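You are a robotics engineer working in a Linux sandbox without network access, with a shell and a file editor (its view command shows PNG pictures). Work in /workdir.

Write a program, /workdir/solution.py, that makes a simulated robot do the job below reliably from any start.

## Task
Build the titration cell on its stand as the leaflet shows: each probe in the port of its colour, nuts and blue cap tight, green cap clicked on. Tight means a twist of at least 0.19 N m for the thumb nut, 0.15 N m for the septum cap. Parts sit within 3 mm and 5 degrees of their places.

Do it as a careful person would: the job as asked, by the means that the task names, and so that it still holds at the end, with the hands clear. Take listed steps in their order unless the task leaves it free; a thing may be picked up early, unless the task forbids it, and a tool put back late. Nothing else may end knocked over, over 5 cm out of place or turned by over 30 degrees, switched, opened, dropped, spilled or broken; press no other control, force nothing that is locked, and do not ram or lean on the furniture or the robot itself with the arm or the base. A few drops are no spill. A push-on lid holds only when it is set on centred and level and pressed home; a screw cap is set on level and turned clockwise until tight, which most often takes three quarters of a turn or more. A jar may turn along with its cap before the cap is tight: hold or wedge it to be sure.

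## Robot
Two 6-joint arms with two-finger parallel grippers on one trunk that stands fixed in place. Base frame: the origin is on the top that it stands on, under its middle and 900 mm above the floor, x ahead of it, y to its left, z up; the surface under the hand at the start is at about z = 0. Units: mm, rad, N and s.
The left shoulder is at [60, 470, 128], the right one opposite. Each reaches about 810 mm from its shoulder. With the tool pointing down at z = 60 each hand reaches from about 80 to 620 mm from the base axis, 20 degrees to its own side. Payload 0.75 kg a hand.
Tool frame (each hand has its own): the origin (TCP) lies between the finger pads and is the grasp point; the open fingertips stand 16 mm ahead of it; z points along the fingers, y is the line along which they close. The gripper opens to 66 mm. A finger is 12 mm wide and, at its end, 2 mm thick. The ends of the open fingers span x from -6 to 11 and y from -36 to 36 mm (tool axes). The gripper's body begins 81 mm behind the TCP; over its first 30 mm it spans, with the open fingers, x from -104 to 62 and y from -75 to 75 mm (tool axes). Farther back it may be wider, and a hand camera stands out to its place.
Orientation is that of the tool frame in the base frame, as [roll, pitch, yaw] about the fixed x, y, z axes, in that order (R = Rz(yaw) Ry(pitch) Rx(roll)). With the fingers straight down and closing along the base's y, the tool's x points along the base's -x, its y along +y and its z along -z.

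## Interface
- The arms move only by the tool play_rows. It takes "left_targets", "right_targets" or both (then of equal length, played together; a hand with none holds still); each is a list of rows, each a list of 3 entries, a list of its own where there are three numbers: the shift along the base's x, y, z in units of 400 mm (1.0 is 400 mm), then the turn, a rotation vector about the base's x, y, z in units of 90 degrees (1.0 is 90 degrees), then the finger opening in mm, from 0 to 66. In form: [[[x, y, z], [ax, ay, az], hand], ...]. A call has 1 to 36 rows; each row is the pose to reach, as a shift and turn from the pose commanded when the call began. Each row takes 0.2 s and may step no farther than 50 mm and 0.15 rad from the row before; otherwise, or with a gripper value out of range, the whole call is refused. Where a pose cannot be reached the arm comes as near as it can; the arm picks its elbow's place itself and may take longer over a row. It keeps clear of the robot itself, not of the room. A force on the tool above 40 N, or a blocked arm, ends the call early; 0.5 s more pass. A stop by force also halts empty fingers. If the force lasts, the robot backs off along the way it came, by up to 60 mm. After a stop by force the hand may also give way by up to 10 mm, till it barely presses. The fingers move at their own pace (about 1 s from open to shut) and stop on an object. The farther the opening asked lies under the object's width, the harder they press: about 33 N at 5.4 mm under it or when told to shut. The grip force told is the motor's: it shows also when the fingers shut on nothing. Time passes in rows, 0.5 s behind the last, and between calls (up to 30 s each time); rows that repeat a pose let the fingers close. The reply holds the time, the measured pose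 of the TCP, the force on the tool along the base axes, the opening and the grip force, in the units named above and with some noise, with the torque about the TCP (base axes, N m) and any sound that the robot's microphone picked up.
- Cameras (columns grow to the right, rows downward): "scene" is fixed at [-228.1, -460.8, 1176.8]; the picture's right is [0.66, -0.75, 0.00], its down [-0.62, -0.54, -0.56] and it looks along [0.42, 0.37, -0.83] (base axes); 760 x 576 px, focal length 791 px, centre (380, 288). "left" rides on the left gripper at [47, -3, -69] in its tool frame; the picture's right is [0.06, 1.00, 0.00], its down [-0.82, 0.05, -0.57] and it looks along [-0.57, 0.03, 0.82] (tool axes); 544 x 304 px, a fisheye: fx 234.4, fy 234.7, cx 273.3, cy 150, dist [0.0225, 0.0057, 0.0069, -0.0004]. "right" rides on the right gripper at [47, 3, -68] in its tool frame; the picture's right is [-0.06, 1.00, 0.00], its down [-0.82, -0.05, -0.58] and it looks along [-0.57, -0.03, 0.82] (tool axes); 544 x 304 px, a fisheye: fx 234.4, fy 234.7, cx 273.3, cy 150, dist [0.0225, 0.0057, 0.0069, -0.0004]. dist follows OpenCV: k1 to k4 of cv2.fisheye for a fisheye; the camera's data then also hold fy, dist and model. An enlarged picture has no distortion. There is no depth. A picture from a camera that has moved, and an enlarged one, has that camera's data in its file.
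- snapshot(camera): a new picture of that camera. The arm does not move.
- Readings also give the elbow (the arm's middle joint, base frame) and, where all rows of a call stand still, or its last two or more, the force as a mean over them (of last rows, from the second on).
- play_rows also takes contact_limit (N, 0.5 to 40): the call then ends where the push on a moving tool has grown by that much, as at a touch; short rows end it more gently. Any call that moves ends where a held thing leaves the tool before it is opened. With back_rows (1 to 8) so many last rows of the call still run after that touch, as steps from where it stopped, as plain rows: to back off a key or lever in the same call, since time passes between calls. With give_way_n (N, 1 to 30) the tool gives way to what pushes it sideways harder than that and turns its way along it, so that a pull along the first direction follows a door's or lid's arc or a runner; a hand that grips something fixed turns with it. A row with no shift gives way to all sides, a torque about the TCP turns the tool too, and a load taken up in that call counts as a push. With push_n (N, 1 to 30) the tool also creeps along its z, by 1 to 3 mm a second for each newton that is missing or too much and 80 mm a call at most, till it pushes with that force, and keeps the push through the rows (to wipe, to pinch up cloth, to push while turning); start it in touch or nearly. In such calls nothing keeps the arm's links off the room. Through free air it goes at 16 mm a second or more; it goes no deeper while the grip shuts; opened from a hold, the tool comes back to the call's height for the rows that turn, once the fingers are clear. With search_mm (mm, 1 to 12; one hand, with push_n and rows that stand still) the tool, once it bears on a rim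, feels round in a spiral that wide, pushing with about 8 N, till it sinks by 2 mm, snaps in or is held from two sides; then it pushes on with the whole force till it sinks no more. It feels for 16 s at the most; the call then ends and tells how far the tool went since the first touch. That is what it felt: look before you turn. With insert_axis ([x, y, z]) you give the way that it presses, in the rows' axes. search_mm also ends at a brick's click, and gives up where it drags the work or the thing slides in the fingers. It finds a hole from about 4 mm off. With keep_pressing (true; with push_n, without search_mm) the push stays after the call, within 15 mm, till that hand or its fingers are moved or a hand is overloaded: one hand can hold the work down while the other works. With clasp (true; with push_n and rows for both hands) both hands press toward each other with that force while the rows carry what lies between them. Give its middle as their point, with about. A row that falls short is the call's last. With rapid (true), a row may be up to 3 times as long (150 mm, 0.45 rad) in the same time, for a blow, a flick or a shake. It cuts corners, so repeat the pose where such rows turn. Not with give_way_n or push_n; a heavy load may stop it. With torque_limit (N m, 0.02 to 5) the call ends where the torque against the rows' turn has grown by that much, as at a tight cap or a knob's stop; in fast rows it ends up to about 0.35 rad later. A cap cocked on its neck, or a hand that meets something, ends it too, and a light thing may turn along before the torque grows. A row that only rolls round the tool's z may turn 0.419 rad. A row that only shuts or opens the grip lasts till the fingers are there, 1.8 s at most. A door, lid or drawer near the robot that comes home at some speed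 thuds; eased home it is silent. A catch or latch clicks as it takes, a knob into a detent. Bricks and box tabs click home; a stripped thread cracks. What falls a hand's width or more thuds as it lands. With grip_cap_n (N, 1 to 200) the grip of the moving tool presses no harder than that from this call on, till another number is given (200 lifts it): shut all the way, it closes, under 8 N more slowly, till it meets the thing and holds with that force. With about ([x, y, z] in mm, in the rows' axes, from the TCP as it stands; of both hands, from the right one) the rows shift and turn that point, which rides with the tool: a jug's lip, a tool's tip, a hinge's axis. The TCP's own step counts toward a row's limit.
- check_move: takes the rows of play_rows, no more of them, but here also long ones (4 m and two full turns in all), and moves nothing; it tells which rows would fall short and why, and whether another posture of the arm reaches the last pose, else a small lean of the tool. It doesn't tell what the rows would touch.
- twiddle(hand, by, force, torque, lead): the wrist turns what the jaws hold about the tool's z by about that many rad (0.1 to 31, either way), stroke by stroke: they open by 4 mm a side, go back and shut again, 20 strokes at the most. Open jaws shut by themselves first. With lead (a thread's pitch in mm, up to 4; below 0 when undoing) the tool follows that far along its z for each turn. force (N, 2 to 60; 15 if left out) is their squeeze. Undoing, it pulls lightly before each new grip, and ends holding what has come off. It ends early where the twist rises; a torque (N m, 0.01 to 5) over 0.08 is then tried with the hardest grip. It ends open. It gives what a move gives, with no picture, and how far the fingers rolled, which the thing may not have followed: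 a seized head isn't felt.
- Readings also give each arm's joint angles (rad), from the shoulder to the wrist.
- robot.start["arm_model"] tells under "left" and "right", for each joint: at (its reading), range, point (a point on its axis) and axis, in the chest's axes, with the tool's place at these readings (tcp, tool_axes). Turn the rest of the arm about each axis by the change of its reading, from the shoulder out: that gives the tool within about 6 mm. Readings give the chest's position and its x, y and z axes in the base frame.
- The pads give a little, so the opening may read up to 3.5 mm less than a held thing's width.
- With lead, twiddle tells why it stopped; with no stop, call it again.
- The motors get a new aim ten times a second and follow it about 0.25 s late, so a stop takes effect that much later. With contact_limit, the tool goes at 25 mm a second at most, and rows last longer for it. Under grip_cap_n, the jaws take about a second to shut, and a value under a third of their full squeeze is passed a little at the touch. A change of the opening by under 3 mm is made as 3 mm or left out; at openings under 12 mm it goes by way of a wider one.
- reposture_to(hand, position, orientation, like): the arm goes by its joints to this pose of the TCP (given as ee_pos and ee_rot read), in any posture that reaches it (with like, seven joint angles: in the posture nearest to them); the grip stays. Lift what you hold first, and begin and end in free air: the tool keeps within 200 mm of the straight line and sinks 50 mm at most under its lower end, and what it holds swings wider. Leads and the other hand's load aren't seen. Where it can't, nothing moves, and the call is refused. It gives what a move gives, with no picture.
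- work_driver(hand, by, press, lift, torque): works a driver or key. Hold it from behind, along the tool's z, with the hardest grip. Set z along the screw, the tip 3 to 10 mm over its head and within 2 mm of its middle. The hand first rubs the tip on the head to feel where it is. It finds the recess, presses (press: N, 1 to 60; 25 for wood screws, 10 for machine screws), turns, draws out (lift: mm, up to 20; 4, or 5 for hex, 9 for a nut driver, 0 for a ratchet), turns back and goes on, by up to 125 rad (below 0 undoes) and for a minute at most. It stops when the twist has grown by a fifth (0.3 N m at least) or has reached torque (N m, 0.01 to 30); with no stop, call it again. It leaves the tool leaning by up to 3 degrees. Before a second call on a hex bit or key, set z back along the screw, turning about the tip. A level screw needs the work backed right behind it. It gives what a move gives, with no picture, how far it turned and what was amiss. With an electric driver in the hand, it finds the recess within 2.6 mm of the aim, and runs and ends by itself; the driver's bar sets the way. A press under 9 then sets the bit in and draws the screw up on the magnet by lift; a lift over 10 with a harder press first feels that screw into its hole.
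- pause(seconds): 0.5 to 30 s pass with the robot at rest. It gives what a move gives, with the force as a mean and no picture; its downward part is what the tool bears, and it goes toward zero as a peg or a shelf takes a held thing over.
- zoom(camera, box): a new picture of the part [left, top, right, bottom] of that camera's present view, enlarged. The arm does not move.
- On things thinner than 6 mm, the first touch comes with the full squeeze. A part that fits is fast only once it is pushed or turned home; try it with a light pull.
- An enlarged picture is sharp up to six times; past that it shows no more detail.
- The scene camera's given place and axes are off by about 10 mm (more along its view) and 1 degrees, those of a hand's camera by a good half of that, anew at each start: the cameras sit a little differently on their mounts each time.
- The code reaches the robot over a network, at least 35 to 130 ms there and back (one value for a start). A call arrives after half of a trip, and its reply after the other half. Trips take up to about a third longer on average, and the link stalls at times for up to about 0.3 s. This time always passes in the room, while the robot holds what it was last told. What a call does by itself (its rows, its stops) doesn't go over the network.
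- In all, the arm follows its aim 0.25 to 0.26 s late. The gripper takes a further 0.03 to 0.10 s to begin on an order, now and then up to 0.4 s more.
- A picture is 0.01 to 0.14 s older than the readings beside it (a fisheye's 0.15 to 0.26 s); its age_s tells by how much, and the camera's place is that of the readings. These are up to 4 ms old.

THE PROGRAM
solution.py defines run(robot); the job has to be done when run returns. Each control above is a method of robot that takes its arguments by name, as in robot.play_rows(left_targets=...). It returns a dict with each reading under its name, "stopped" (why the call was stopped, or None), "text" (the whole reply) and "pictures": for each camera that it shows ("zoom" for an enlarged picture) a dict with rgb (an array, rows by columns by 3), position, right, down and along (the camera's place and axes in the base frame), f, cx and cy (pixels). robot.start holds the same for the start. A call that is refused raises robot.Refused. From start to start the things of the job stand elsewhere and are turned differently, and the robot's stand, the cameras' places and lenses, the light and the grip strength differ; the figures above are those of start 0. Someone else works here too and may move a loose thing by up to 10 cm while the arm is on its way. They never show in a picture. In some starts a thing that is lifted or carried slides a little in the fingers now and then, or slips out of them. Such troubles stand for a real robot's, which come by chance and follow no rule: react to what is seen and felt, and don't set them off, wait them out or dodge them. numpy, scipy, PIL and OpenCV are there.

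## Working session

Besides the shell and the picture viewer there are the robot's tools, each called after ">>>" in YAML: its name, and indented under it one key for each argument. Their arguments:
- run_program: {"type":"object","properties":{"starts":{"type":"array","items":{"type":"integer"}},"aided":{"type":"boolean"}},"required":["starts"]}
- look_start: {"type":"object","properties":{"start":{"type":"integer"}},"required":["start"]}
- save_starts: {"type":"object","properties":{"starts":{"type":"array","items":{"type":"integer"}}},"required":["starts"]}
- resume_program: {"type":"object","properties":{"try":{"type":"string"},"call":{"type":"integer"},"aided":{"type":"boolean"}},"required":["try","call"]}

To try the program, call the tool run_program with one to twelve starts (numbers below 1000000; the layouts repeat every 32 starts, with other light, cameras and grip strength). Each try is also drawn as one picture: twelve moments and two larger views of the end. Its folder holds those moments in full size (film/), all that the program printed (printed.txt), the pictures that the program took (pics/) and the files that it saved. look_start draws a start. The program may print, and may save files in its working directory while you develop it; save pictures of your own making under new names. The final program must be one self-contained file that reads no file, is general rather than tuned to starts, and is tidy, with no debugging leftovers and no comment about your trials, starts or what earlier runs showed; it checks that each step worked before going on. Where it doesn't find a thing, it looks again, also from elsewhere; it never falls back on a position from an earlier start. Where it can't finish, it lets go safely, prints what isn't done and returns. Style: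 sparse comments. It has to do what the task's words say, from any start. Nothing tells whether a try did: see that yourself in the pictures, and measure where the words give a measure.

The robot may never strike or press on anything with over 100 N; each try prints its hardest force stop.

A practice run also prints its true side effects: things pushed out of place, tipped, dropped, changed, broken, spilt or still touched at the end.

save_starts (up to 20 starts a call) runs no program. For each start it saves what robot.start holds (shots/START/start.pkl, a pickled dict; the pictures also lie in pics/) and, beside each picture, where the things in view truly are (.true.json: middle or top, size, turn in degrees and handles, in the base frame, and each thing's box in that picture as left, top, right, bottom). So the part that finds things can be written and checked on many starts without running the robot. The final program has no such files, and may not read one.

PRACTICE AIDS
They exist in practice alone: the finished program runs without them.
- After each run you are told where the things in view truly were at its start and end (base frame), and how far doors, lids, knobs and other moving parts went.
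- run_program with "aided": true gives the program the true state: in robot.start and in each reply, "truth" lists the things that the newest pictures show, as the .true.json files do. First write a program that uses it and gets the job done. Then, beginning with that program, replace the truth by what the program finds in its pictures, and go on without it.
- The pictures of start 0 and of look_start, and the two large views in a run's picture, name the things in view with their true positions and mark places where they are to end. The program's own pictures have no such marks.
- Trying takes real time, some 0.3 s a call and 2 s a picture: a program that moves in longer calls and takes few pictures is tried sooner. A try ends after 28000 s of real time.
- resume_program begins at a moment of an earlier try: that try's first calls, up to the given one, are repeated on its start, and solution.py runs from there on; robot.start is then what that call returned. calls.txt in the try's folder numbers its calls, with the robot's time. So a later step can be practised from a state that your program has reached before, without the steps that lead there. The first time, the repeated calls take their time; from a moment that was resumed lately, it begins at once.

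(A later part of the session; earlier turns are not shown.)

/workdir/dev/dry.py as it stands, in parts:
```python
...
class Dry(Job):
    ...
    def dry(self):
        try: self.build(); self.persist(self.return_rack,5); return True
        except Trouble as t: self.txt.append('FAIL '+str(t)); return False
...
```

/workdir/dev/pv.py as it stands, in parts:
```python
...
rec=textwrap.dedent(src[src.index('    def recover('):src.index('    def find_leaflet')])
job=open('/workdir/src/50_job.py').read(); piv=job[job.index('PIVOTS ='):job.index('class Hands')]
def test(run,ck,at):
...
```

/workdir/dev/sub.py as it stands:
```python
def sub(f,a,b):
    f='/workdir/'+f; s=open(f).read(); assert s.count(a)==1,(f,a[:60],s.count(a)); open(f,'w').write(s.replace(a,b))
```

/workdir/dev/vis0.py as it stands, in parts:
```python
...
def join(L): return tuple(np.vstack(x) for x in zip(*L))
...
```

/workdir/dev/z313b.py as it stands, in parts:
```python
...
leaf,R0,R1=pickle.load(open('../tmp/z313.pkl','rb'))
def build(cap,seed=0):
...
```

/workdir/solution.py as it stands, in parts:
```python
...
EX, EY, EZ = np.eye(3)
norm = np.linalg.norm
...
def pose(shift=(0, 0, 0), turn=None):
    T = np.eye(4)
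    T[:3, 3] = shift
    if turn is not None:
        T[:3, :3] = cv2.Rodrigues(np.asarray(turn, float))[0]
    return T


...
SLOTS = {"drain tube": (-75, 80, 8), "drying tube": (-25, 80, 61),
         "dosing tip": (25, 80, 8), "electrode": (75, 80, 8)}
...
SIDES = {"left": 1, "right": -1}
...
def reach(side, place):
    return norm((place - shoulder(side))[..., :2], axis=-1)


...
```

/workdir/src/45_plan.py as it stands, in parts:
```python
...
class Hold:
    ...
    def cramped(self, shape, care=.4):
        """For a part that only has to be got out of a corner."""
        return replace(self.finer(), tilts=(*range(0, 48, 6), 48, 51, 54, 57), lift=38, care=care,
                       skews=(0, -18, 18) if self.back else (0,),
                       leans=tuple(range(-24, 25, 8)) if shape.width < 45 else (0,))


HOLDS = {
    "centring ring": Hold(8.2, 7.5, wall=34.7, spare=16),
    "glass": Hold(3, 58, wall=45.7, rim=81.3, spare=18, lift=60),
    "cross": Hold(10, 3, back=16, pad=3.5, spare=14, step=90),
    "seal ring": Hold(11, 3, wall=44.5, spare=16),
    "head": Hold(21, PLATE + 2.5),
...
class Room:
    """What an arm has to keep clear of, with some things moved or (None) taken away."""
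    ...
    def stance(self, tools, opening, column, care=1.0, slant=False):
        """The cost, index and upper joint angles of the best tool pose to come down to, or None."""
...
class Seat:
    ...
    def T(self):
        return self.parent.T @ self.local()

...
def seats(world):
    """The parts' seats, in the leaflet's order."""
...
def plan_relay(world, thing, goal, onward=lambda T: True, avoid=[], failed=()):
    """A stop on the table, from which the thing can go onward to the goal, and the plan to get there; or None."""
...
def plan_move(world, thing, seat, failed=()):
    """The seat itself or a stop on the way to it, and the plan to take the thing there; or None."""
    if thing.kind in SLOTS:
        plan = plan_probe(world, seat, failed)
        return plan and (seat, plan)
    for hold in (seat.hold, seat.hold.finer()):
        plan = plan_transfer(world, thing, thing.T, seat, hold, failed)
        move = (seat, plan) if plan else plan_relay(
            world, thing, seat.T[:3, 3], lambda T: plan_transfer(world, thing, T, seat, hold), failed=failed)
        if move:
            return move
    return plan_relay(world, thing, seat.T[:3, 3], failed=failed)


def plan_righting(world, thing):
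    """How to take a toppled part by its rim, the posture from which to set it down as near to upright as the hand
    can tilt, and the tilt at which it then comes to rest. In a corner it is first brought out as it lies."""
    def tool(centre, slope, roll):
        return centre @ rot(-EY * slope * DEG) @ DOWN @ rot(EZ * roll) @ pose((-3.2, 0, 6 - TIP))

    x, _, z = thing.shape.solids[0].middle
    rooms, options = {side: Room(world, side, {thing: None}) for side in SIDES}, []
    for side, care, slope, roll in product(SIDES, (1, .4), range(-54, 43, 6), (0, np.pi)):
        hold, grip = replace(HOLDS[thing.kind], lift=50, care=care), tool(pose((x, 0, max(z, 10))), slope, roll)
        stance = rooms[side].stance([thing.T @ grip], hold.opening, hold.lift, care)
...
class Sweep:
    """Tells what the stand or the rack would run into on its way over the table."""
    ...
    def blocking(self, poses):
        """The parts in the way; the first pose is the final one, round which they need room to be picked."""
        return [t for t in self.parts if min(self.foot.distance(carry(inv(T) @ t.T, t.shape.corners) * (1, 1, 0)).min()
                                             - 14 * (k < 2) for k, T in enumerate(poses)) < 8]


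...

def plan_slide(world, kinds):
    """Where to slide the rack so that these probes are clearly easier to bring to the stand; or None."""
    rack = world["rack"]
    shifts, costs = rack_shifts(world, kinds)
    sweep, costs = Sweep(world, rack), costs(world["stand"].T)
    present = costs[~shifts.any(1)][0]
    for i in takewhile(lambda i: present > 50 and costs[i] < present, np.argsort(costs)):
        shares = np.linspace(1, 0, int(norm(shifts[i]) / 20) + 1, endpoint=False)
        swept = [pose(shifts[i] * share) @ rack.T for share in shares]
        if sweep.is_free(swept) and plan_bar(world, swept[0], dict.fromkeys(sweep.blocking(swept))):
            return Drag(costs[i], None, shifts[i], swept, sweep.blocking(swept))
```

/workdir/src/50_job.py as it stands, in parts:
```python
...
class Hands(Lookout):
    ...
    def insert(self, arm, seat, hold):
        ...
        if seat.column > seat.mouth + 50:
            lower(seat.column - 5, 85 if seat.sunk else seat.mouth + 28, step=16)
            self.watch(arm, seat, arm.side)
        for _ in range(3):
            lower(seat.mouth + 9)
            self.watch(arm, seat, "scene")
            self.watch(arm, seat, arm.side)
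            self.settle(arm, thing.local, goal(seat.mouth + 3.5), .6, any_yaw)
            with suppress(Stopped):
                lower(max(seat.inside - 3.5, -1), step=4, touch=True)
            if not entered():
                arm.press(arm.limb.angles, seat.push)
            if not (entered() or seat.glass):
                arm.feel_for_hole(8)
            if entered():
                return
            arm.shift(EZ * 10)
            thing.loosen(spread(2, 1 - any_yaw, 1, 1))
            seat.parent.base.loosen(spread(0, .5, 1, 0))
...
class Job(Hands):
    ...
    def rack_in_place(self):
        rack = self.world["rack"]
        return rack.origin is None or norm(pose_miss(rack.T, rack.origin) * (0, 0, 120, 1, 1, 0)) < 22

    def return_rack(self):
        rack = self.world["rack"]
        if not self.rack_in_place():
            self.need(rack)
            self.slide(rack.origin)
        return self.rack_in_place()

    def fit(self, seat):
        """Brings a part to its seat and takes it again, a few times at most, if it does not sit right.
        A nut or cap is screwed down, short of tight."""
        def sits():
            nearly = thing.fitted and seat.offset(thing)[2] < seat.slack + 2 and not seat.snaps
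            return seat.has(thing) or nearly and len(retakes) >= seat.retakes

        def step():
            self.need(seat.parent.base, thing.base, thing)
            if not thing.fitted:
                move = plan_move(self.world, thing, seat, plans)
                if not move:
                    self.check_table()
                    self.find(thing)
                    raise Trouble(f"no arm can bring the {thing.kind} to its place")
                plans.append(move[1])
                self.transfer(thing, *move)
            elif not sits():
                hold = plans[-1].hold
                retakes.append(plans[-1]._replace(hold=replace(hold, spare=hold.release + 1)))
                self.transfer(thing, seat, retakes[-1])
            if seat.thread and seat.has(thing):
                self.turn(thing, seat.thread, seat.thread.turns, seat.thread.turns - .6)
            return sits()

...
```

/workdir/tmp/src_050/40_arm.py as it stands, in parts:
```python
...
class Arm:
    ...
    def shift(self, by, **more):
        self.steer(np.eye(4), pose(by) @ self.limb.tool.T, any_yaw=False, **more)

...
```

```bash
cd /workdir; cat dev/z313b.py; echo ------; cat dev/dry.py; echo -----; sed -n 288,325p src/45_plan.py; cat src/90_run.py
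```

```text
from dry import *
import dry
leaf,R0,R1=pickle.load(open('../tmp/z313.pkl','rb'))
def build(cap,seed=0):
    W=World(); W.leaflet=leaf; rng=np.random.default_rng(seed)
    for h,l in W.limbs.items():
        if seed: l.errors[:6]=rng.normal(0,1,6)*l.DOUBT[:6]
        l.read(outlook(h,*PARKED))
    W['stand'].reset(GROUND,pose((479,-280,0),EZ*-122*DEG),0.); W['rack'].reset(GROUND,R1,0.)
    S=seats(W)
    for s in S[:-1]:
        t=next(t for t in W.things if t.kind==s.kind and not t.fitted); t.reset(s.parent,s.local(),0.)
    W['green cap'].reset(GROUND,pose((*cap,0)),0.)
    for t in W.things: t.known=True
    return W,S[-1]
nm=lambda p:p and '%s%d%s c%.0f'%(p.side[0],p.slope,'*'*(p.hold.care<1),p.cost)
if __name__=='__main__':
  for seed in(0,1,2):
    W,seat=build((380,237),seed); th=W['green cap']; failed=[]; rng=np.random.default_rng(seed)
    for i in range(5):
        t0=time.time(); m=plan_move(W,th,seat,failed)
        if not m: print('none'); break
        print(seed,th.T[:2,3],'->',m[0].T[:3,3],nm(m[1]),'direct',nm(plan_transfer(W,th,m[0].T,seat,seat.hold)),nm(plan_transfer(W,th,m[0].T,seat,seat.hold.finer())),'%.1fs'%(time.time()-t0))
        if m[0] is seat: break
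        failed.append(m[1]); th.reset(GROUND,pose(rng.normal(0,2,3)*(1,1,0))@m[0].T,0.)
------
"""Dry run of Job's logic. usage: dry.py N... (N>=100: synthetic)"""
from lib import *
WS=pickle.load(open('worlds.pkl','rb'))
SMALL=('nut','septum','blue cap','green cap','cross')
def note(*a): pass
def layout(s):
    rng=np.random.default_rng(s)
    b=s if s<100 else [3,4,15,17][s%4] if s>=1000 else s%20
    things=list(WS[b]['things']); leaf=WS[b]['leaflet']; R=dict(things)['rack']
    if b in(5,6,9,13,18): leaf=R@pose([-290 if b==5 else -240,245,0])
    have=[k for k,T in things]; missing=[k for k in set(SMALL) if k not in have]+['nut']*(3-have.count('nut'))
    if s>=100:
        missing=list(SMALL)+['nut']*2; things=[(k,T) for k,T in things if k not in SMALL]
        G=pose(np.r_[rng.uniform(-20,20,2),0]); things=[(k,G@T) for k,T in things]; leaf=G@leaf; R=G@R
    for k in missing:
        while True:
            p=carry(R,[rng.uniform(-400,215),rng.uniform(-280,280),0]); sh=SHAPES[k]
            if min(reach(h,p) for h in SIDES)>755 or p[0]<60: continue
            bodies=[(SHAPES[a],T) for a,T in things]+[(LEAFLET,leaf),(MAST,np.eye(4))]+[(FOOT,pose(shoulder(h)*(1,1,0))) for h in SIDES]
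            gap=min(so.distance(carry(inv(T),p+EZ*np.array([[8],[65]]))).min() if not so.bore else norm(carry(inv(T),p)[:2])-so.high[0] for shp,T in bodies for so in shp.solids if so.high[2]>5)
            q=carry(inv(leaf),p)
            if gap<sh.width/2+12 or abs(q[0])<230 and q[1]>0: continue
            out=(abs(carry(inv(R),p)[:2])-(125,110)).max()
            things.append((k,pose(p*(1,1,0)+EZ*4*(out<0),EZ*rng.uniform(0,7)))); break
    return things,leaf
class Dry(Job):
    def __init__(self,s):
        self.rng=np.random.default_rng(s); things,leaf=layout(s)
        W=self.world=World(); W.leaflet=leaf
        for kind,T in things:
            t=next(t for t in W.things if t.kind==kind and not t.known); t.reset(GROUND,T,0.); t.known=True
        for k in SLOTS: W[k].attach(W['rack'])
        for h,l in W.limbs.items(): l.read(outlook(h,*PARKED))
        self.robot=type('R',(),{'Refused':type('X',(Exception,),{})}); self.arms={}
        self.seats=seats(W); self.todo=list(self.seats); self.txt=[]; self.ims=[]; self.pulls=0
    def name(self,plan): return '%s%d%s'%(plan.side[0],plan.slope,'*%d'%np.round(angle_between(plan.grip[:3,2],-EZ)/DEG) if plan.hold.care<1 else '')
    def transfer(self,th,seat,plan):
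        W=self.world; side,grip,hold=plan.side,plan.grip,plan.hold; R=Room(W,side); R2=Room(W,side,{th:None})
        self.txt.append(('%s:%s' if seat.parent is not GROUND else '(%s:%s)')%(th.kind[:3],self.name(plan)))
        hi=R2.some_stance([th.T@grip],hold.opening,hold.lift).above
        opts=[seat.local()@t for t in seat.turns(grip)]; to=room_for(W,side,th,seat.parent).some_stance([seat.parent.T@t@grip for t in opts],hold.width+hold.release,seat.column)
        if abs(hi[3])>1: self.txt[-1]+='~%.1f'%hi[3]
        try:
            R.route(outlook(side,*PARKED),hi,hold.opening); R2.route(hi,to.above,hold.width,with_margin(carry(inv(grip),th.shape.surface(8))))
        except Trouble: self.txt[-1]+='/NOWAY'; raise
        th.reset(seat.parent,opts[to.index],0.); th.snapped=True
    def turn(self,th,thread,turns,easy=0):
        p=plan_turn(self.world,th)
        if easy: self.txt[-1]+='@'+p.side[0]
        return True
    def pull(self,d):
        W=self.world; p=plan_pull(W,d.rod,d.shift)
        if not p: self.txt.append('PULL?'); raise Trouble('no pull')
        self.txt.append('D%d,%d%s'%(*p[0][:2],self.name(p[1])))
        W['stand'].reset(GROUND,trail(W['stand'].T,d.rod,p[0]*self.rng.uniform(.88,1.08),self.rng.uniform(120,350)),0.)
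    def slide(self,goal):
        W=self.world; p=plan_bar(W,goal)
        if not p: self.txt.append('BAR?'); raise Trouble('no bar')
        self.txt.append('R%d,%d%s'%(*(goal-W['rack'].T)[:2,3],self.name(p))+'@%d'%p.grip[0,3])
        W['rack'].reset(GROUND,pose(self.rng.normal(0,4,3)*(1,1,0))@goal@rot(EZ*self.rng.normal(0,.03)),0.)
    def check_table(self): pass
    def find(self,th): pass
    def sight(self,*a): pass
    def dry(self):
        try: self.build(); self.persist(self.return_rack,5); return True
        except Trouble as t: self.txt.append('FAIL '+str(t)); return False
if __name__=='__main__':
    ids=[i for a in sys.argv[1:] for i in (range(*map(int,a.split(':'))) if ':' in a else [int(a)])]
    for s in ids:
        t0=time.time(); J=Dry(s); ok=J.dry()
        print(s,' '.join(J.txt),'%.0fs'%(time.time()-t0),flush=True)
        if not ok:
            im=top_view(J.world,.4); cv2.putText(im,'%d %s'%(s,J.txt[-1][5:]),(3,14),0,.45,(0,0,255),1); cv2.imwrite('../tmp/fail_%d.png'%s,im)
-----
    rooms = {side: Room(world, side, {**moved, thing: None}) for side in SIDES if reach(side, start[:3, 3]) < 830}
    for (slope, grips), side in product(hold.ways(), rooms):
        for choice in [[grip] for grip in grips] if keyed else [grips]:
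            stance = rooms[side].stance([start @ grip for grip in choice], hold.opening, hold.lift, hold.care)
            if stance:
                yield Plan(slope + stance.cost, side, hold, slope, choice[stance.index])


def plan_place(world, thing, picks, seat, failed=(), moved={}):
    """The best of the picks with which the thing can be set on the seat, or None."""
    rooms, best = {side: room_for(world, side, thing, seat.parent, moved) for side in SIDES}, None
    for plan in picks:
        if best and plan.slope >= best.cost:
            break
        failures = sum((other.side, other.slope, other.hold) == (plan.side, plan.slope, plan.hold) for other in failed)
        stance = failures < 3 and rooms[plan.side].stance(
            [seat.T @ turn @ plan.grip for turn in seat.turns(plan.grip)],
            plan.hold.width + plan.hold.release, seat.column, plan.hold.care if seat.parent is not GROUND else 1)
        if stance and not (best and best.cost <= plan.cost + stance.cost + 14 * failures):
            best = plan._replace(cost=plan.cost + stance.cost + 14 * failures)
    return best


def plan_transfer(world, thing, start, seat, hold, failed=(), moved={}):
    """The best plan by which one arm takes the thing from start to its seat, or None."""
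    return plan_place(world, thing, plan_picks(world, thing, start, hold, seat.keyed, moved), seat, failed, moved)


def plan_turn(world, thing):
    """The arm that can spin its upright hand round a nut or a cap."""
    hold, plans = HOLDS[thing.kind], []
    grips = hold.grips()
    for care, (side, limb) in product((1, .3), world.limbs.items()):
        room = Room(world, side, {thing: None})
        stance = room.stance([thing.T @ grip for grip in grips], hold.opening, TURNING_LIFT, care)
        if stance:
            q = solve_joints(side, thing.T @ grips[stance.index])
            spun = [np.r_[q[:5], roll] for roll in np.linspace(-2.7, 2.7, 12)]
def run(robot):
    job = Job(robot)
    try:
        job.persist(job.survey, 3)
        job.build()
    except (Trouble, robot.Refused) as trouble:
        print("Stopped:", trouble)
    left = job.finish()
    print("Not done: " + ", ".join(left) if left else "The cell is built.")
```

```bash
cd /workdir; cat > tmp/ed.py <<'EOF'
from sub import sub
sub('src/45_plan.py', '''    """The seat itself or a stop on the way to it, and the plan to take the thing there; or None."""''',
 '''    """The seat itself or the last stop before it, and the plan to take the thing there; or None."""''')
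sub('src/45_plan.py', '''        if move:
            return move
    return plan_relay(world, thing, seat.T[:3, 3], failed=failed)
''', '''        if move:
            return move


def plan_nearer(world, thing, seat, failed=()):
    """A stop on the way to the seat, best one where the arm next to the seat can take over; or None."""
    def taken_over(T):
        room = Room(world, side, {thing: None})
        return any(room.stance([T @ grip for grip in grips], hold.opening, hold.lift, hold.care)
                   for _, grips in ways)

    goal, hold = seat.T[:3, 3], HOLDS[thing.kind].cramped(thing.shape)
    side, ways = min(SIDES, key=lambda side: reach(side, goal)), replace(hold, leans=(0,), step=15).ways()
    return plan_relay(world, thing, goal, taken_over, failed=failed) or plan_relay(world, thing, goal, failed=failed)
''')
sub('src/45_plan.py', '''def plan_slide(world, kinds):''', '''def slid(rack, shift):
    """The rack's poses on its way by shift, from the last to the first."""
    return [pose(shift * share) @ rack.T for share in np.linspace(1, 0, int(norm(shift) / 20) + 1, endpoint=False)]


def plan_slide(world, kinds):''')
sub('src/45_plan.py', '''        shares = np.linspace(1, 0, int(norm(shifts[i]) / 20) + 1, endpoint=False)
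        swept = [pose(shifts[i] * share) @ rack.T for share in shares]
''', '''        swept = slid(rack, shifts[i])
''')
sub('src/50_job.py', '''    def fit(self, seat):''', '''    def next_move(self, thing, seat, failed):
        """Plans a part's next move. If the emptied rack takes up the room for it, the rack goes back first."""
        world, rack = self.world, self.world["rack"]
        move = plan_move(world, thing, seat, failed)
        if move or thing.kind in SLOTS:
            return move
        if seat.snaps and not self.rack_in_place():
            if not Sweep(world, rack).blocking(slid(rack, (rack.origin - rack.T)[:3, 3])):
                self.return_rack()
                move = plan_move(world, thing, seat, failed)
        return move or plan_nearer(world, thing, seat, failed)

    def fit(self, seat):''')
sub('src/50_job.py', '''                move = plan_move(self.world, thing, seat, plans)
''', '''                move = self.next_move(thing, seat, plans)
''')
EOF
cd dev; PYTHONPATH=. python ../tmp/ed.py; cd ..; python dev/build.py; python -m py_compile solution.py; awk 'length>120' solution.py; cat dev/lib.py | head -30
cat > dev/z313d.py <<'EOF'
from z313b import *
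import sys
seed=int(sys.argv[1]); mode=sys.argv[2]
W,seat=build((380,237),seed)
J=Dry(1); J.world=W; J.seats=seats(W); J.todo=[J.seats[-1]]; J.txt=[]
W['rack'].origin=R0 if mode=='back' else None
t0=time.time(); ok=J.dry(); print(seed,mode,ok,' '.join(J.txt),'%.0fs'%(time.time()-t0))
EOF
cd dev; nproc; for a in "0 back" "1 back" "2 back" "0 stay" "1 stay"; do timeout 200 python z313d.py $a & done; wait
```

```text
import glob,pickle,sys,json,time,os
sys.path.insert(0,'/workdir')
from mont import mont
for _f in sorted(glob.glob('/workdir/src/[0-8]*.py')): exec(compile(open(_f).read(),_f,'exec'))
np.set_printoptions(suppress=True, precision=2, linewidth=170)
NAMES={'cell stirrer stand':'stand','centring ring':'centring ring','glass titration cell':'glass','stirring cross':'cross','seal ring':'seal ring','cell head':'head','rubber septum':'septum','drying tube':'drying tube','platinum electrode':'electrode','dosing tip':'dosing tip','drain tube':'drain tube','thumb nut':'nut','septum cap':'blue cap','vent cap':'green cap','probe holder':'rack'}
def true_pose(t):
    T=pose([*t['centre'][:2],t['centre'][2]-t['size'][2]/2 if t['tilt'] else t['foot_top_z'][0]],EZ*t['yaw']*DEG)
    if t['name']=='cell head': T=T@pose([0,-11.5,0])
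    return T
def dec(rec):
    d=dict(rec); d['rgb']=cv2.imdecode(rec['png'],1)[...,::-1].copy(); return d
def overlay(rgb,ms,k=1,crop=None,size=360):
    img=np.ascontiguousarray(rgb[...,::-1]); o=np.zeros(2)
    if crop is not None:
        uv=crop.picture.project(crop.T,crop.points,crop.normals)[0]; c=(uv.min(0)+uv.max(0))/2; h=np.ptp(uv,axis=0).max()*.62+4
        k=size/2/h; o=c-h
        img=cv2.warpAffine(img,np.array([[k,0,-k*o[0]],[0,k,-k*o[1]]]),(size,size),flags=cv2.INTER_CUBIC)
    elif k!=1: img=cv2.warpAffine(img,np.array([[k,0,0],[0,k,0.]]),(int(img.shape[1]*k),int(img.shape[0]*k)),flags=cv2.INTER_CUBIC)
    for m in ms:
        if m.count<12 or not hasattr(m,'fits') or len(m.fits)!=len(m.points): continue
        uv=m.picture.project(m.T,m.points,m.normals)[0]
        for u,f in zip((uv-o)*k,m.fits):
            if (abs(u)<5000).all(): cv2.circle(img,tuple(int(x) for x in np.round(u*16)),12,(0,255,0) if f>.5 else (255,0,255),-1,cv2.LINE_AA,4)
    return img
def myq(h,q): return np.array(q)[[0,1,3,4,5,6]]*SIGNS[h]
def rec_q(r):
    T=np.eye(4); T[:3,:3]=r['R']; T[:3,3]=r['p']; return follow(r['hand'],myq(r['hand'],r['q']),T)
def wire(img,W,shape,T,col=(0,255,255),k=1):
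    back=inv(W.camera.T)@T
2
1 back True R50,78l0@92 (gre:l40) gre:r12 43s
2 back True R50,78l0@92 (gre:l40) gre:r12 44s
0 back True R50,78l0@92 (gre:l40) gre:r12 44s
1 stay True (gre:l0) (gre:r32*16) gre:r0 60s
0 stay True (gre:l0) (gre:r32*16) gre:r0 60s
```

```bash
cd /workdir; cat > tmp/ed.py <<'EOF'
from sub import sub
sub('src/50_job.py', '''        if seat.snaps and not self.rack_in_place():
            if not Sweep(world, rack).blocking(slid(rack, (rack.origin - rack.T)[:3, 3])):
                self.return_rack()
                move = plan_move(world, thing, seat, failed)
        return move or plan_nearer(world, thing, seat, failed)
''', '''        if seat.snaps and not self.rack_in_place() \\
                and not Sweep(world, rack).blocking(slid(rack, (rack.origin - rack.T)[:3, 3])):
            with suppress(Trouble):
                self.return_rack()
            move = plan_move(world, thing, seat, failed)
        return move or plan_nearer(world, thing, seat, failed)
''')
EOF
cd dev; PYTHONPATH=. python ../tmp/ed.py; cd ..; python dev/build.py; python -m py_compile solution.py; awk 'length>120' solution.py; cp solution.py tmp/solution_054.py; cp -r src tmp/src_054; cd dev; (timeout 100 python z313d.py 0 back &  timeout 100 python dry.py 3; wait); diff ../tmp/solution_050.py ../solution.py
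```

```text
0 back True R50,78l0@92 (gre:l40) gre:r12 15s
3 (hea:r0) (sea:r0) (gla:r40) (nut:r12) D-75,-90r33 D-50,-70r24 D-52,-60r24 D-60,-60r24 cen:r12 gla:r0 cro:r13 sea:r0 hea:r0 nut:r12@r nut:r0@r (nut:l0) nut:r0@r (sep:l66*30) sep:r0 blu:r12@r (gre:r0) R-80,-144l0@48 dry:r24 dra:r12 dos:r33 ele:r45 gre:r0 R83,130l0@48 32s
1442c1442
< # The fingers open farther than the tube can lean, so that the cap cannot stay on one of them.
---
> # The fingers open farther than the tube can lean.
1759c1759
<     """The seat itself or a stop on the way to it, and the plan to take the thing there; or None."""
---
>     """The seat itself or the last stop before it, and the plan to take the thing there; or None."""
1769c1769,1780
<     return plan_relay(world, thing, seat.T[:3, 3], failed=failed)
---
> 
> 
> def plan_nearer(world, thing, seat, failed=()):
>     """A stop on the way to the seat, best one where the arm next to the seat can take over; or None."""
>     def taken_over(T):
>         room = Room(world, side, {thing: None})
>         return any(room.stance([T @ grip for grip in grips], hold.opening, hold.lift, hold.care)
>                    for _, grips in ways)
> 
>     goal, hold = seat.T[:3, 3], HOLDS[thing.kind].cramped(thing.shape)
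>     side, ways = min(SIDES, key=lambda side: reach(side, goal)), replace(hold, leans=(0,), step=15).ways()
>     return plan_relay(world, thing, goal, taken_over, failed=failed) or plan_relay(world, thing, goal, failed=failed)
1943a1955,1959
> def slid(rack, shift):
>     """The rack's poses on its way by shift, from the last to the first."""
>     return [pose(shift * share) @ rack.T for share in np.linspace(1, 0, int(norm(shift) / 20) + 1, endpoint=False)]
> 
> 
1951,1952c1967
<         shares = np.linspace(1, 0, int(norm(shifts[i]) / 20) + 1, endpoint=False)
<         swept = [pose(shifts[i] * share) @ rack.T for share in shares]
---
>         swept = slid(rack, shifts[i])
2253a2269,2272
>         if seat.snaps:
>             # The cap can cling to one finger and lift its tube out; a short stroke down strips it off.
>             arm.set_opening(hold.width + 5)
>             arm.shift(-EZ * 6, step=3)
2480a2500,2512
>     def next_move(self, thing, seat, failed):
>         """Plans a part's next move. If the emptied rack takes up the room for it, the rack goes back first."""
>         world, rack = self.world, self.world["rack"]
>         move = plan_move(world, thing, seat, failed)
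>         if move or thing.kind in SLOTS:
>             return move
>         if seat.snaps and not self.rack_in_place() \
>                 and not Sweep(world, rack).blocking(slid(rack, (rack.origin - rack.T)[:3, 3])):
>             with suppress(Trouble):
>                 self.return_rack()
>             move = plan_move(world, thing, seat, failed)
>         return move or plan_nearer(world, thing, seat, failed)
> 
2491c2523
<                 move = plan_move(self.world, thing, seat, plans)
---
>                 move = self.next_move(thing, seat, plans)
```

```bash
cd /workdir; cat > tmp/ed.py <<'EOF'
from sub import sub
sub('src/50_job.py', '''            arm.shift(-EZ * 6, step=3)
''', '''            with suppress(Stopped):
                arm.shift(-EZ * 6, step=3)
''')
EOF
cd dev; PYTHONPATH=. python ../tmp/ed.py; cd ..; python dev/build.py; python -m py_compile solution.py; awk 'length>120' solution.py; cp solution.py tmp/solution_054.py; rm -r tmp/src_054; cp -r src tmp/src_054; cat src/40_arm.py
```

```text
# ---------------------------------------------------------------- moving an arm

class Stopped(Trouble):
    """The robot ended a move early."""


def along(start, miss, share):
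    return pose(start[:3, 3] + miss[3:] * share, miss[:3] * share) @ rot(log(start)[:3])


class Arm:
    """Moves a limb. Its joints are soft and stick, so each is led by its slack in the way it goes."""
    SLACK = np.array([2.2, 3, 7, 1.7, 3.2, 1.6]) / 1000
    SLACK_PER_LOAD = np.array([0, 1.35, 0, 0, 0, 0]) / 1000
    SAG = np.array([0, -2.8, -2, 0, -5, 0]) / 1000
    STIFFNESS = np.array([43, 300, 250, 10, 40, 10])

    def __init__(self, robot, limb):
        self.robot, self.limb, self.side = robot, limb, limb.side
        self.opening, self.held, self.held_width, self.exit = 66.0, None, 0.0, None
        self.take(robot.start)
        self.rebase()

    def take(self, reply):
        side = self.side
        turn = Rotation.from_euler("xyz", reply[side + "_ee_rot"]).as_rotvec()
        q = np.array(reply[side + "_joint angles"])[[0, 1, 3, 4, 5, 6]] * SIGNS[side]
        self.limb.read(follow(side, q, pose(reply[side + "_ee_pos"], turn)))
        self.limb.age()
        self.limb.width, self.reply = reply[side + "_width"], reply

    def lead(self, q, way=0.0):
        load = gravity_load(chain(self.side, q))
        return q + self.SAG * load + way * (self.SLACK + self.SLACK_PER_LOAD * abs(load))

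    def rebase(self):
        """Guesses the commanded pose, from which rows count; the next moves correct the guess."""
        self.aim, self.doubt = chain(self.side, self.lead(self.limb.q))[-1], 20.0

    def play(self, aims, **limits):
        """Commands joint angles, one set per row, or more rows where the steps are too long.
        Returns whether all rows were within reach."""
        poses = [self.aim]
        for T in (chain(self.side, q)[-1] for q in aims):
            start, miss = poses[-1], pose_miss(poses[-1], T)
            count = int(max(norm(miss[:3]) / .125, norm(miss[3:]) / 48)) + 1
            poses += [along(start, miss, (k + 1) / count) for k in range(count)]
        reached = True
        while len(poses) > 1:
            steps = (pose_miss(self.aim, T) for T in poses[1:37])
            steps = list(takewhile(lambda step: norm(step[:3]) < 1.8, steps))
            poses = poses[len(steps):]
            reached &= self.send(steps, **limits)
            if self.reply["stopped"]:
                raise Stopped(self.reply["stopped"])
        return reached

    def send(self, steps, **limits):
        """Plays turns and shifts from the commanded pose. Returns whether they ran to their end."""
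        rows = [[(step[3:] / 400).tolist(), (step[:3] / (np.pi / 2)).tolist(), float(self.opening)] for step in steps]
        try:
            self.take(self.robot.play_rows(**{self.side + "_targets": rows}, **limits))
        except self.robot.Refused as refusal:
            raise Trouble(f"a move was refused: {refusal}") from refusal
        self.aim = along(self.aim, steps[-1], 1)
        ended = self.reply["stopped"] or "out of reach" in self.reply["text"] or "push_n" in limits
        if ended:
            self.rebase()
        if self.held and "snap" in self.reply.get("heard", ""):
            self.held.snapped = True
        if self.held and (self.limb.width < .5 * self.held_width or "left the tool" in self.reply["text"]):
            thing, self.held, thing.known = self.held, None, False
            thing.attach(GROUND)
            raise Trouble(f"the {thing.kind} has slipped out of the fingers")
        return not ended

    def move(self, path, force=np.zeros(3), touch=False, **limits):
        """Goes through true joint angles, one set per row, and brings a force to bear over the first rows."""
        start = anchor = self.limb.q
        aims, zone = [], .0012
        for row, q in enumerate(map(self.limb.as_read, path), 1):
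            anchor, frames = np.clip(anchor, q - zone, q + zone), chain(self.side, q)
            strain = force @ joint_twists(frames, frames[-1, :3, 3])[3:] / 1000 / self.STIFFNESS
            aims.append(self.lead(q, (q - anchor) / zone) + strain * min(1, row / (norm(force) // 4 + 1)))
        reached = self.play(aims + aims[-1:] * (3 if abs(q - start)[3] > .02 else 1), **limits)
        if reached and not (force.any() or touch):
            self.doubt += .06 + min(joint_travel(start, q) / 400, 1)
            gain = self.doubt / (self.doubt + 1)
            late = np.where(abs(q - anchor) > .9 * zone, q - self.limb.q, 0).clip(-.08, .08)
            miss = pose_miss(chain(self.side, q)[-1], chain(self.side, q - late)[-1])
            self.aim, self.doubt = along(self.aim, miss, gain), gain

    def go(self, *waypoints):
        """Moves by the joints, easing off at each waypoint."""
        path = [self.limb.angles]
        for q in waypoints:
            shares = np.linspace(0, np.pi, int(joint_travel(path[-1], q) / 32) + 3)[1:]
            path += list(path[-1] + np.outer((1 - np.cos(shares)) / 2, q - path[-1]))
        self.move(path[1:])
        if joint_travel(self.limb.angles, path[-1]) > 70:
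            raise Stopped("the arm fell short")

    def steer(self, part, *goals, any_yaw=True, step=10.0, **more):
        """Brings part, a pose in the tool frame, to each goal in a straight line, as far as the elbow stays bent."""
        part, path = self.limb.tool.local @ part, [self.limb.angles]
        for goal in goals:
            start = chain(self.side, path[-1])[-1] @ part
            miss = pose_miss(start, goal)
            if any_yaw:
                miss[:3] = swing(start[:3, 2], goal[:3, 2])
            count = int(max(norm(miss[3:]) / step, norm(miss[:3]) / .05)) + 2
            for share in np.sin(np.arange(1, count + 1) / count * np.pi / 2):
                path.append(follow(self.side, path[-1], along(start, miss, share), part, any_yaw))
        self.move(list(takewhile(lambda q: q[2] > LOWEST[2], path[1:])) or path[:1], **more)

    def shift(self, by, **more):
        self.steer(np.eye(4), pose(by) @ self.limb.tool.T, any_yaw=False, **more)

    def exit_along_fingers(self, length):
        self.exit = -self.limb.tool.T[:3, 2], carry(self.limb.tool.T, -EZ * length)

    def withdraw(self):
        """Leaves a narrow place, slowly at first, in the direction and as far as the point noted for that."""
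        if self.exit:
            (way, point), T = self.exit, self.limb.tool.T
            lengths = np.unique(np.clip(way @ (point - T[:3, 3]), 0, (4, 12, 300)))
            self.steer(np.eye(4), *(pose(way * length) @ T for length in lengths), any_yaw=False, step=14)
            self.exit = None

    def set_opening(self, opening):
        self.opening = opening
        self.send(np.zeros((1, 6)))

    def pinch(self, hold):
        """Shuts the fingers and tells whether they hold something of the right width; else they open again."""
        self.set_opening(0)
        if max(hold.width - 4.5, 1) < self.limb.width < hold.width + 4:
            return True
        self.set_opening(hold.opening)
        return False

    def relax(self):
        self.play([self.lead(self.limb.q)] * 2)

    def press(self, start, newtons):
        """Presses straight down from the joint angles start."""
        with suppress(Stopped):
            q = follow(self.side, start, pose(-EZ) @ chain(self.side, start)[-1])
            self.move([q] * int(newtons // 4 + 2), -EZ * newtons)

    def haul(self, goal, forces, lift):
        """Slowly draws a load to a pose of the tool, harder while it lags, and lifts it with so many newtons."""
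        start, path = self.limb.tool.T, [self.limb.angles]
        miss = pose_miss(start, goal)
        for share in np.linspace(0, 1, int(norm(miss[3:]) / 4) + 2):
            path.append(follow(self.side, path[-1], along(start, miss, share), self.limb.tool.local))
        way = unit(miss[3:])
        for newtons in forces:
            self.move(path, way * newtons + EZ * lift)
            if pose_miss(self.limb.tool.T, goal)[3:] @ way < 8:
                return
            path = path[-1:] * 6

    def feel_for_hole(self, newtons):
        self.send(np.zeros((2, 6)), push_n=newtons, search_mm=5, insert_axis=[0, 0, -1])

    def roll(self, by, pace, shift=np.zeros(3), **limits):
        """Shifts the hand and then turns the wrist."""
        shares = np.linspace(0, 1, int(abs(by) / pace) + 2)[0 if shift.any() else 1:]
        return self.send([np.r_[self.aim[:3, 2] * by * share, shift] for share in shares], **limits)

    def screw(self, hold, thread, angle, easy):
        """Turns what stands between the open fingers clockwise, stroke by stroke, by angle or till it is tight.
        Over the angle easy it is sure to run freely. Returns how far it went and whether it is tight."""
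        went, tight, first, lead = 0.0, False, self.limb.T[:3, 3], -EZ * thread.pitch / (2 * np.pi)
        self.relax()
        while went < angle - .2 and not tight:
            drift = self.limb.T[:3, 3] - (first + lead * went)
            self.roll(max(-2.7, min(self.limb.q[5], 2.6 - (angle - went))) - self.limb.q[5], .4, -drift / 2)
            if not self.pinch(hold):
                raise Trouble("the fingers found nothing to turn")
            start, end = self.limb.q[5], min(2.6, self.limb.q[5] + angle - went)
            while self.limb.q[5] < end - .15 and not tight:
                free = min(easy - went + start, end) - self.limb.q[5]
                by, pace = (free, .38) if free > .8 else (min(end - self.limb.q[5], 2.7), .08)
                if not self.roll(by, pace, lead * by, torque_limit=.15):
                    tight = self.tighten(thread.torque)
            went += self.limb.q[5] - start
            self.set_opening(hold.width + 9)
        return went, tight

    def tighten(self, torque):
        """Turns on in small steps while the twist is building up. Returns whether it has reached torque,
        or stays near it where the pads slide."""
        twists, start = [], self.limb.T[:3, 3]
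        while self.limb.q[5] < 2.85 and len(twists) < 30:
            self.roll(.1 if twists[1:] and twists[-1] < torque - .07 else .05, .03)
            twists.append(self.reply[self.side + "_moment"][2])
            if any(len(twists) >= count and np.mean(twists[-count:]) > share * torque
                   for count, share in ((1, 1.3), (2, 1), (4, .88), (8, .82))):
                return True
            if norm(self.limb.T[:3, 3] - start) > 4:
                raise Trouble("the fingers creep off what they turn")
            if len(twists) > 2 and max(twists[-2:]) < .09:
                break
        return False
```

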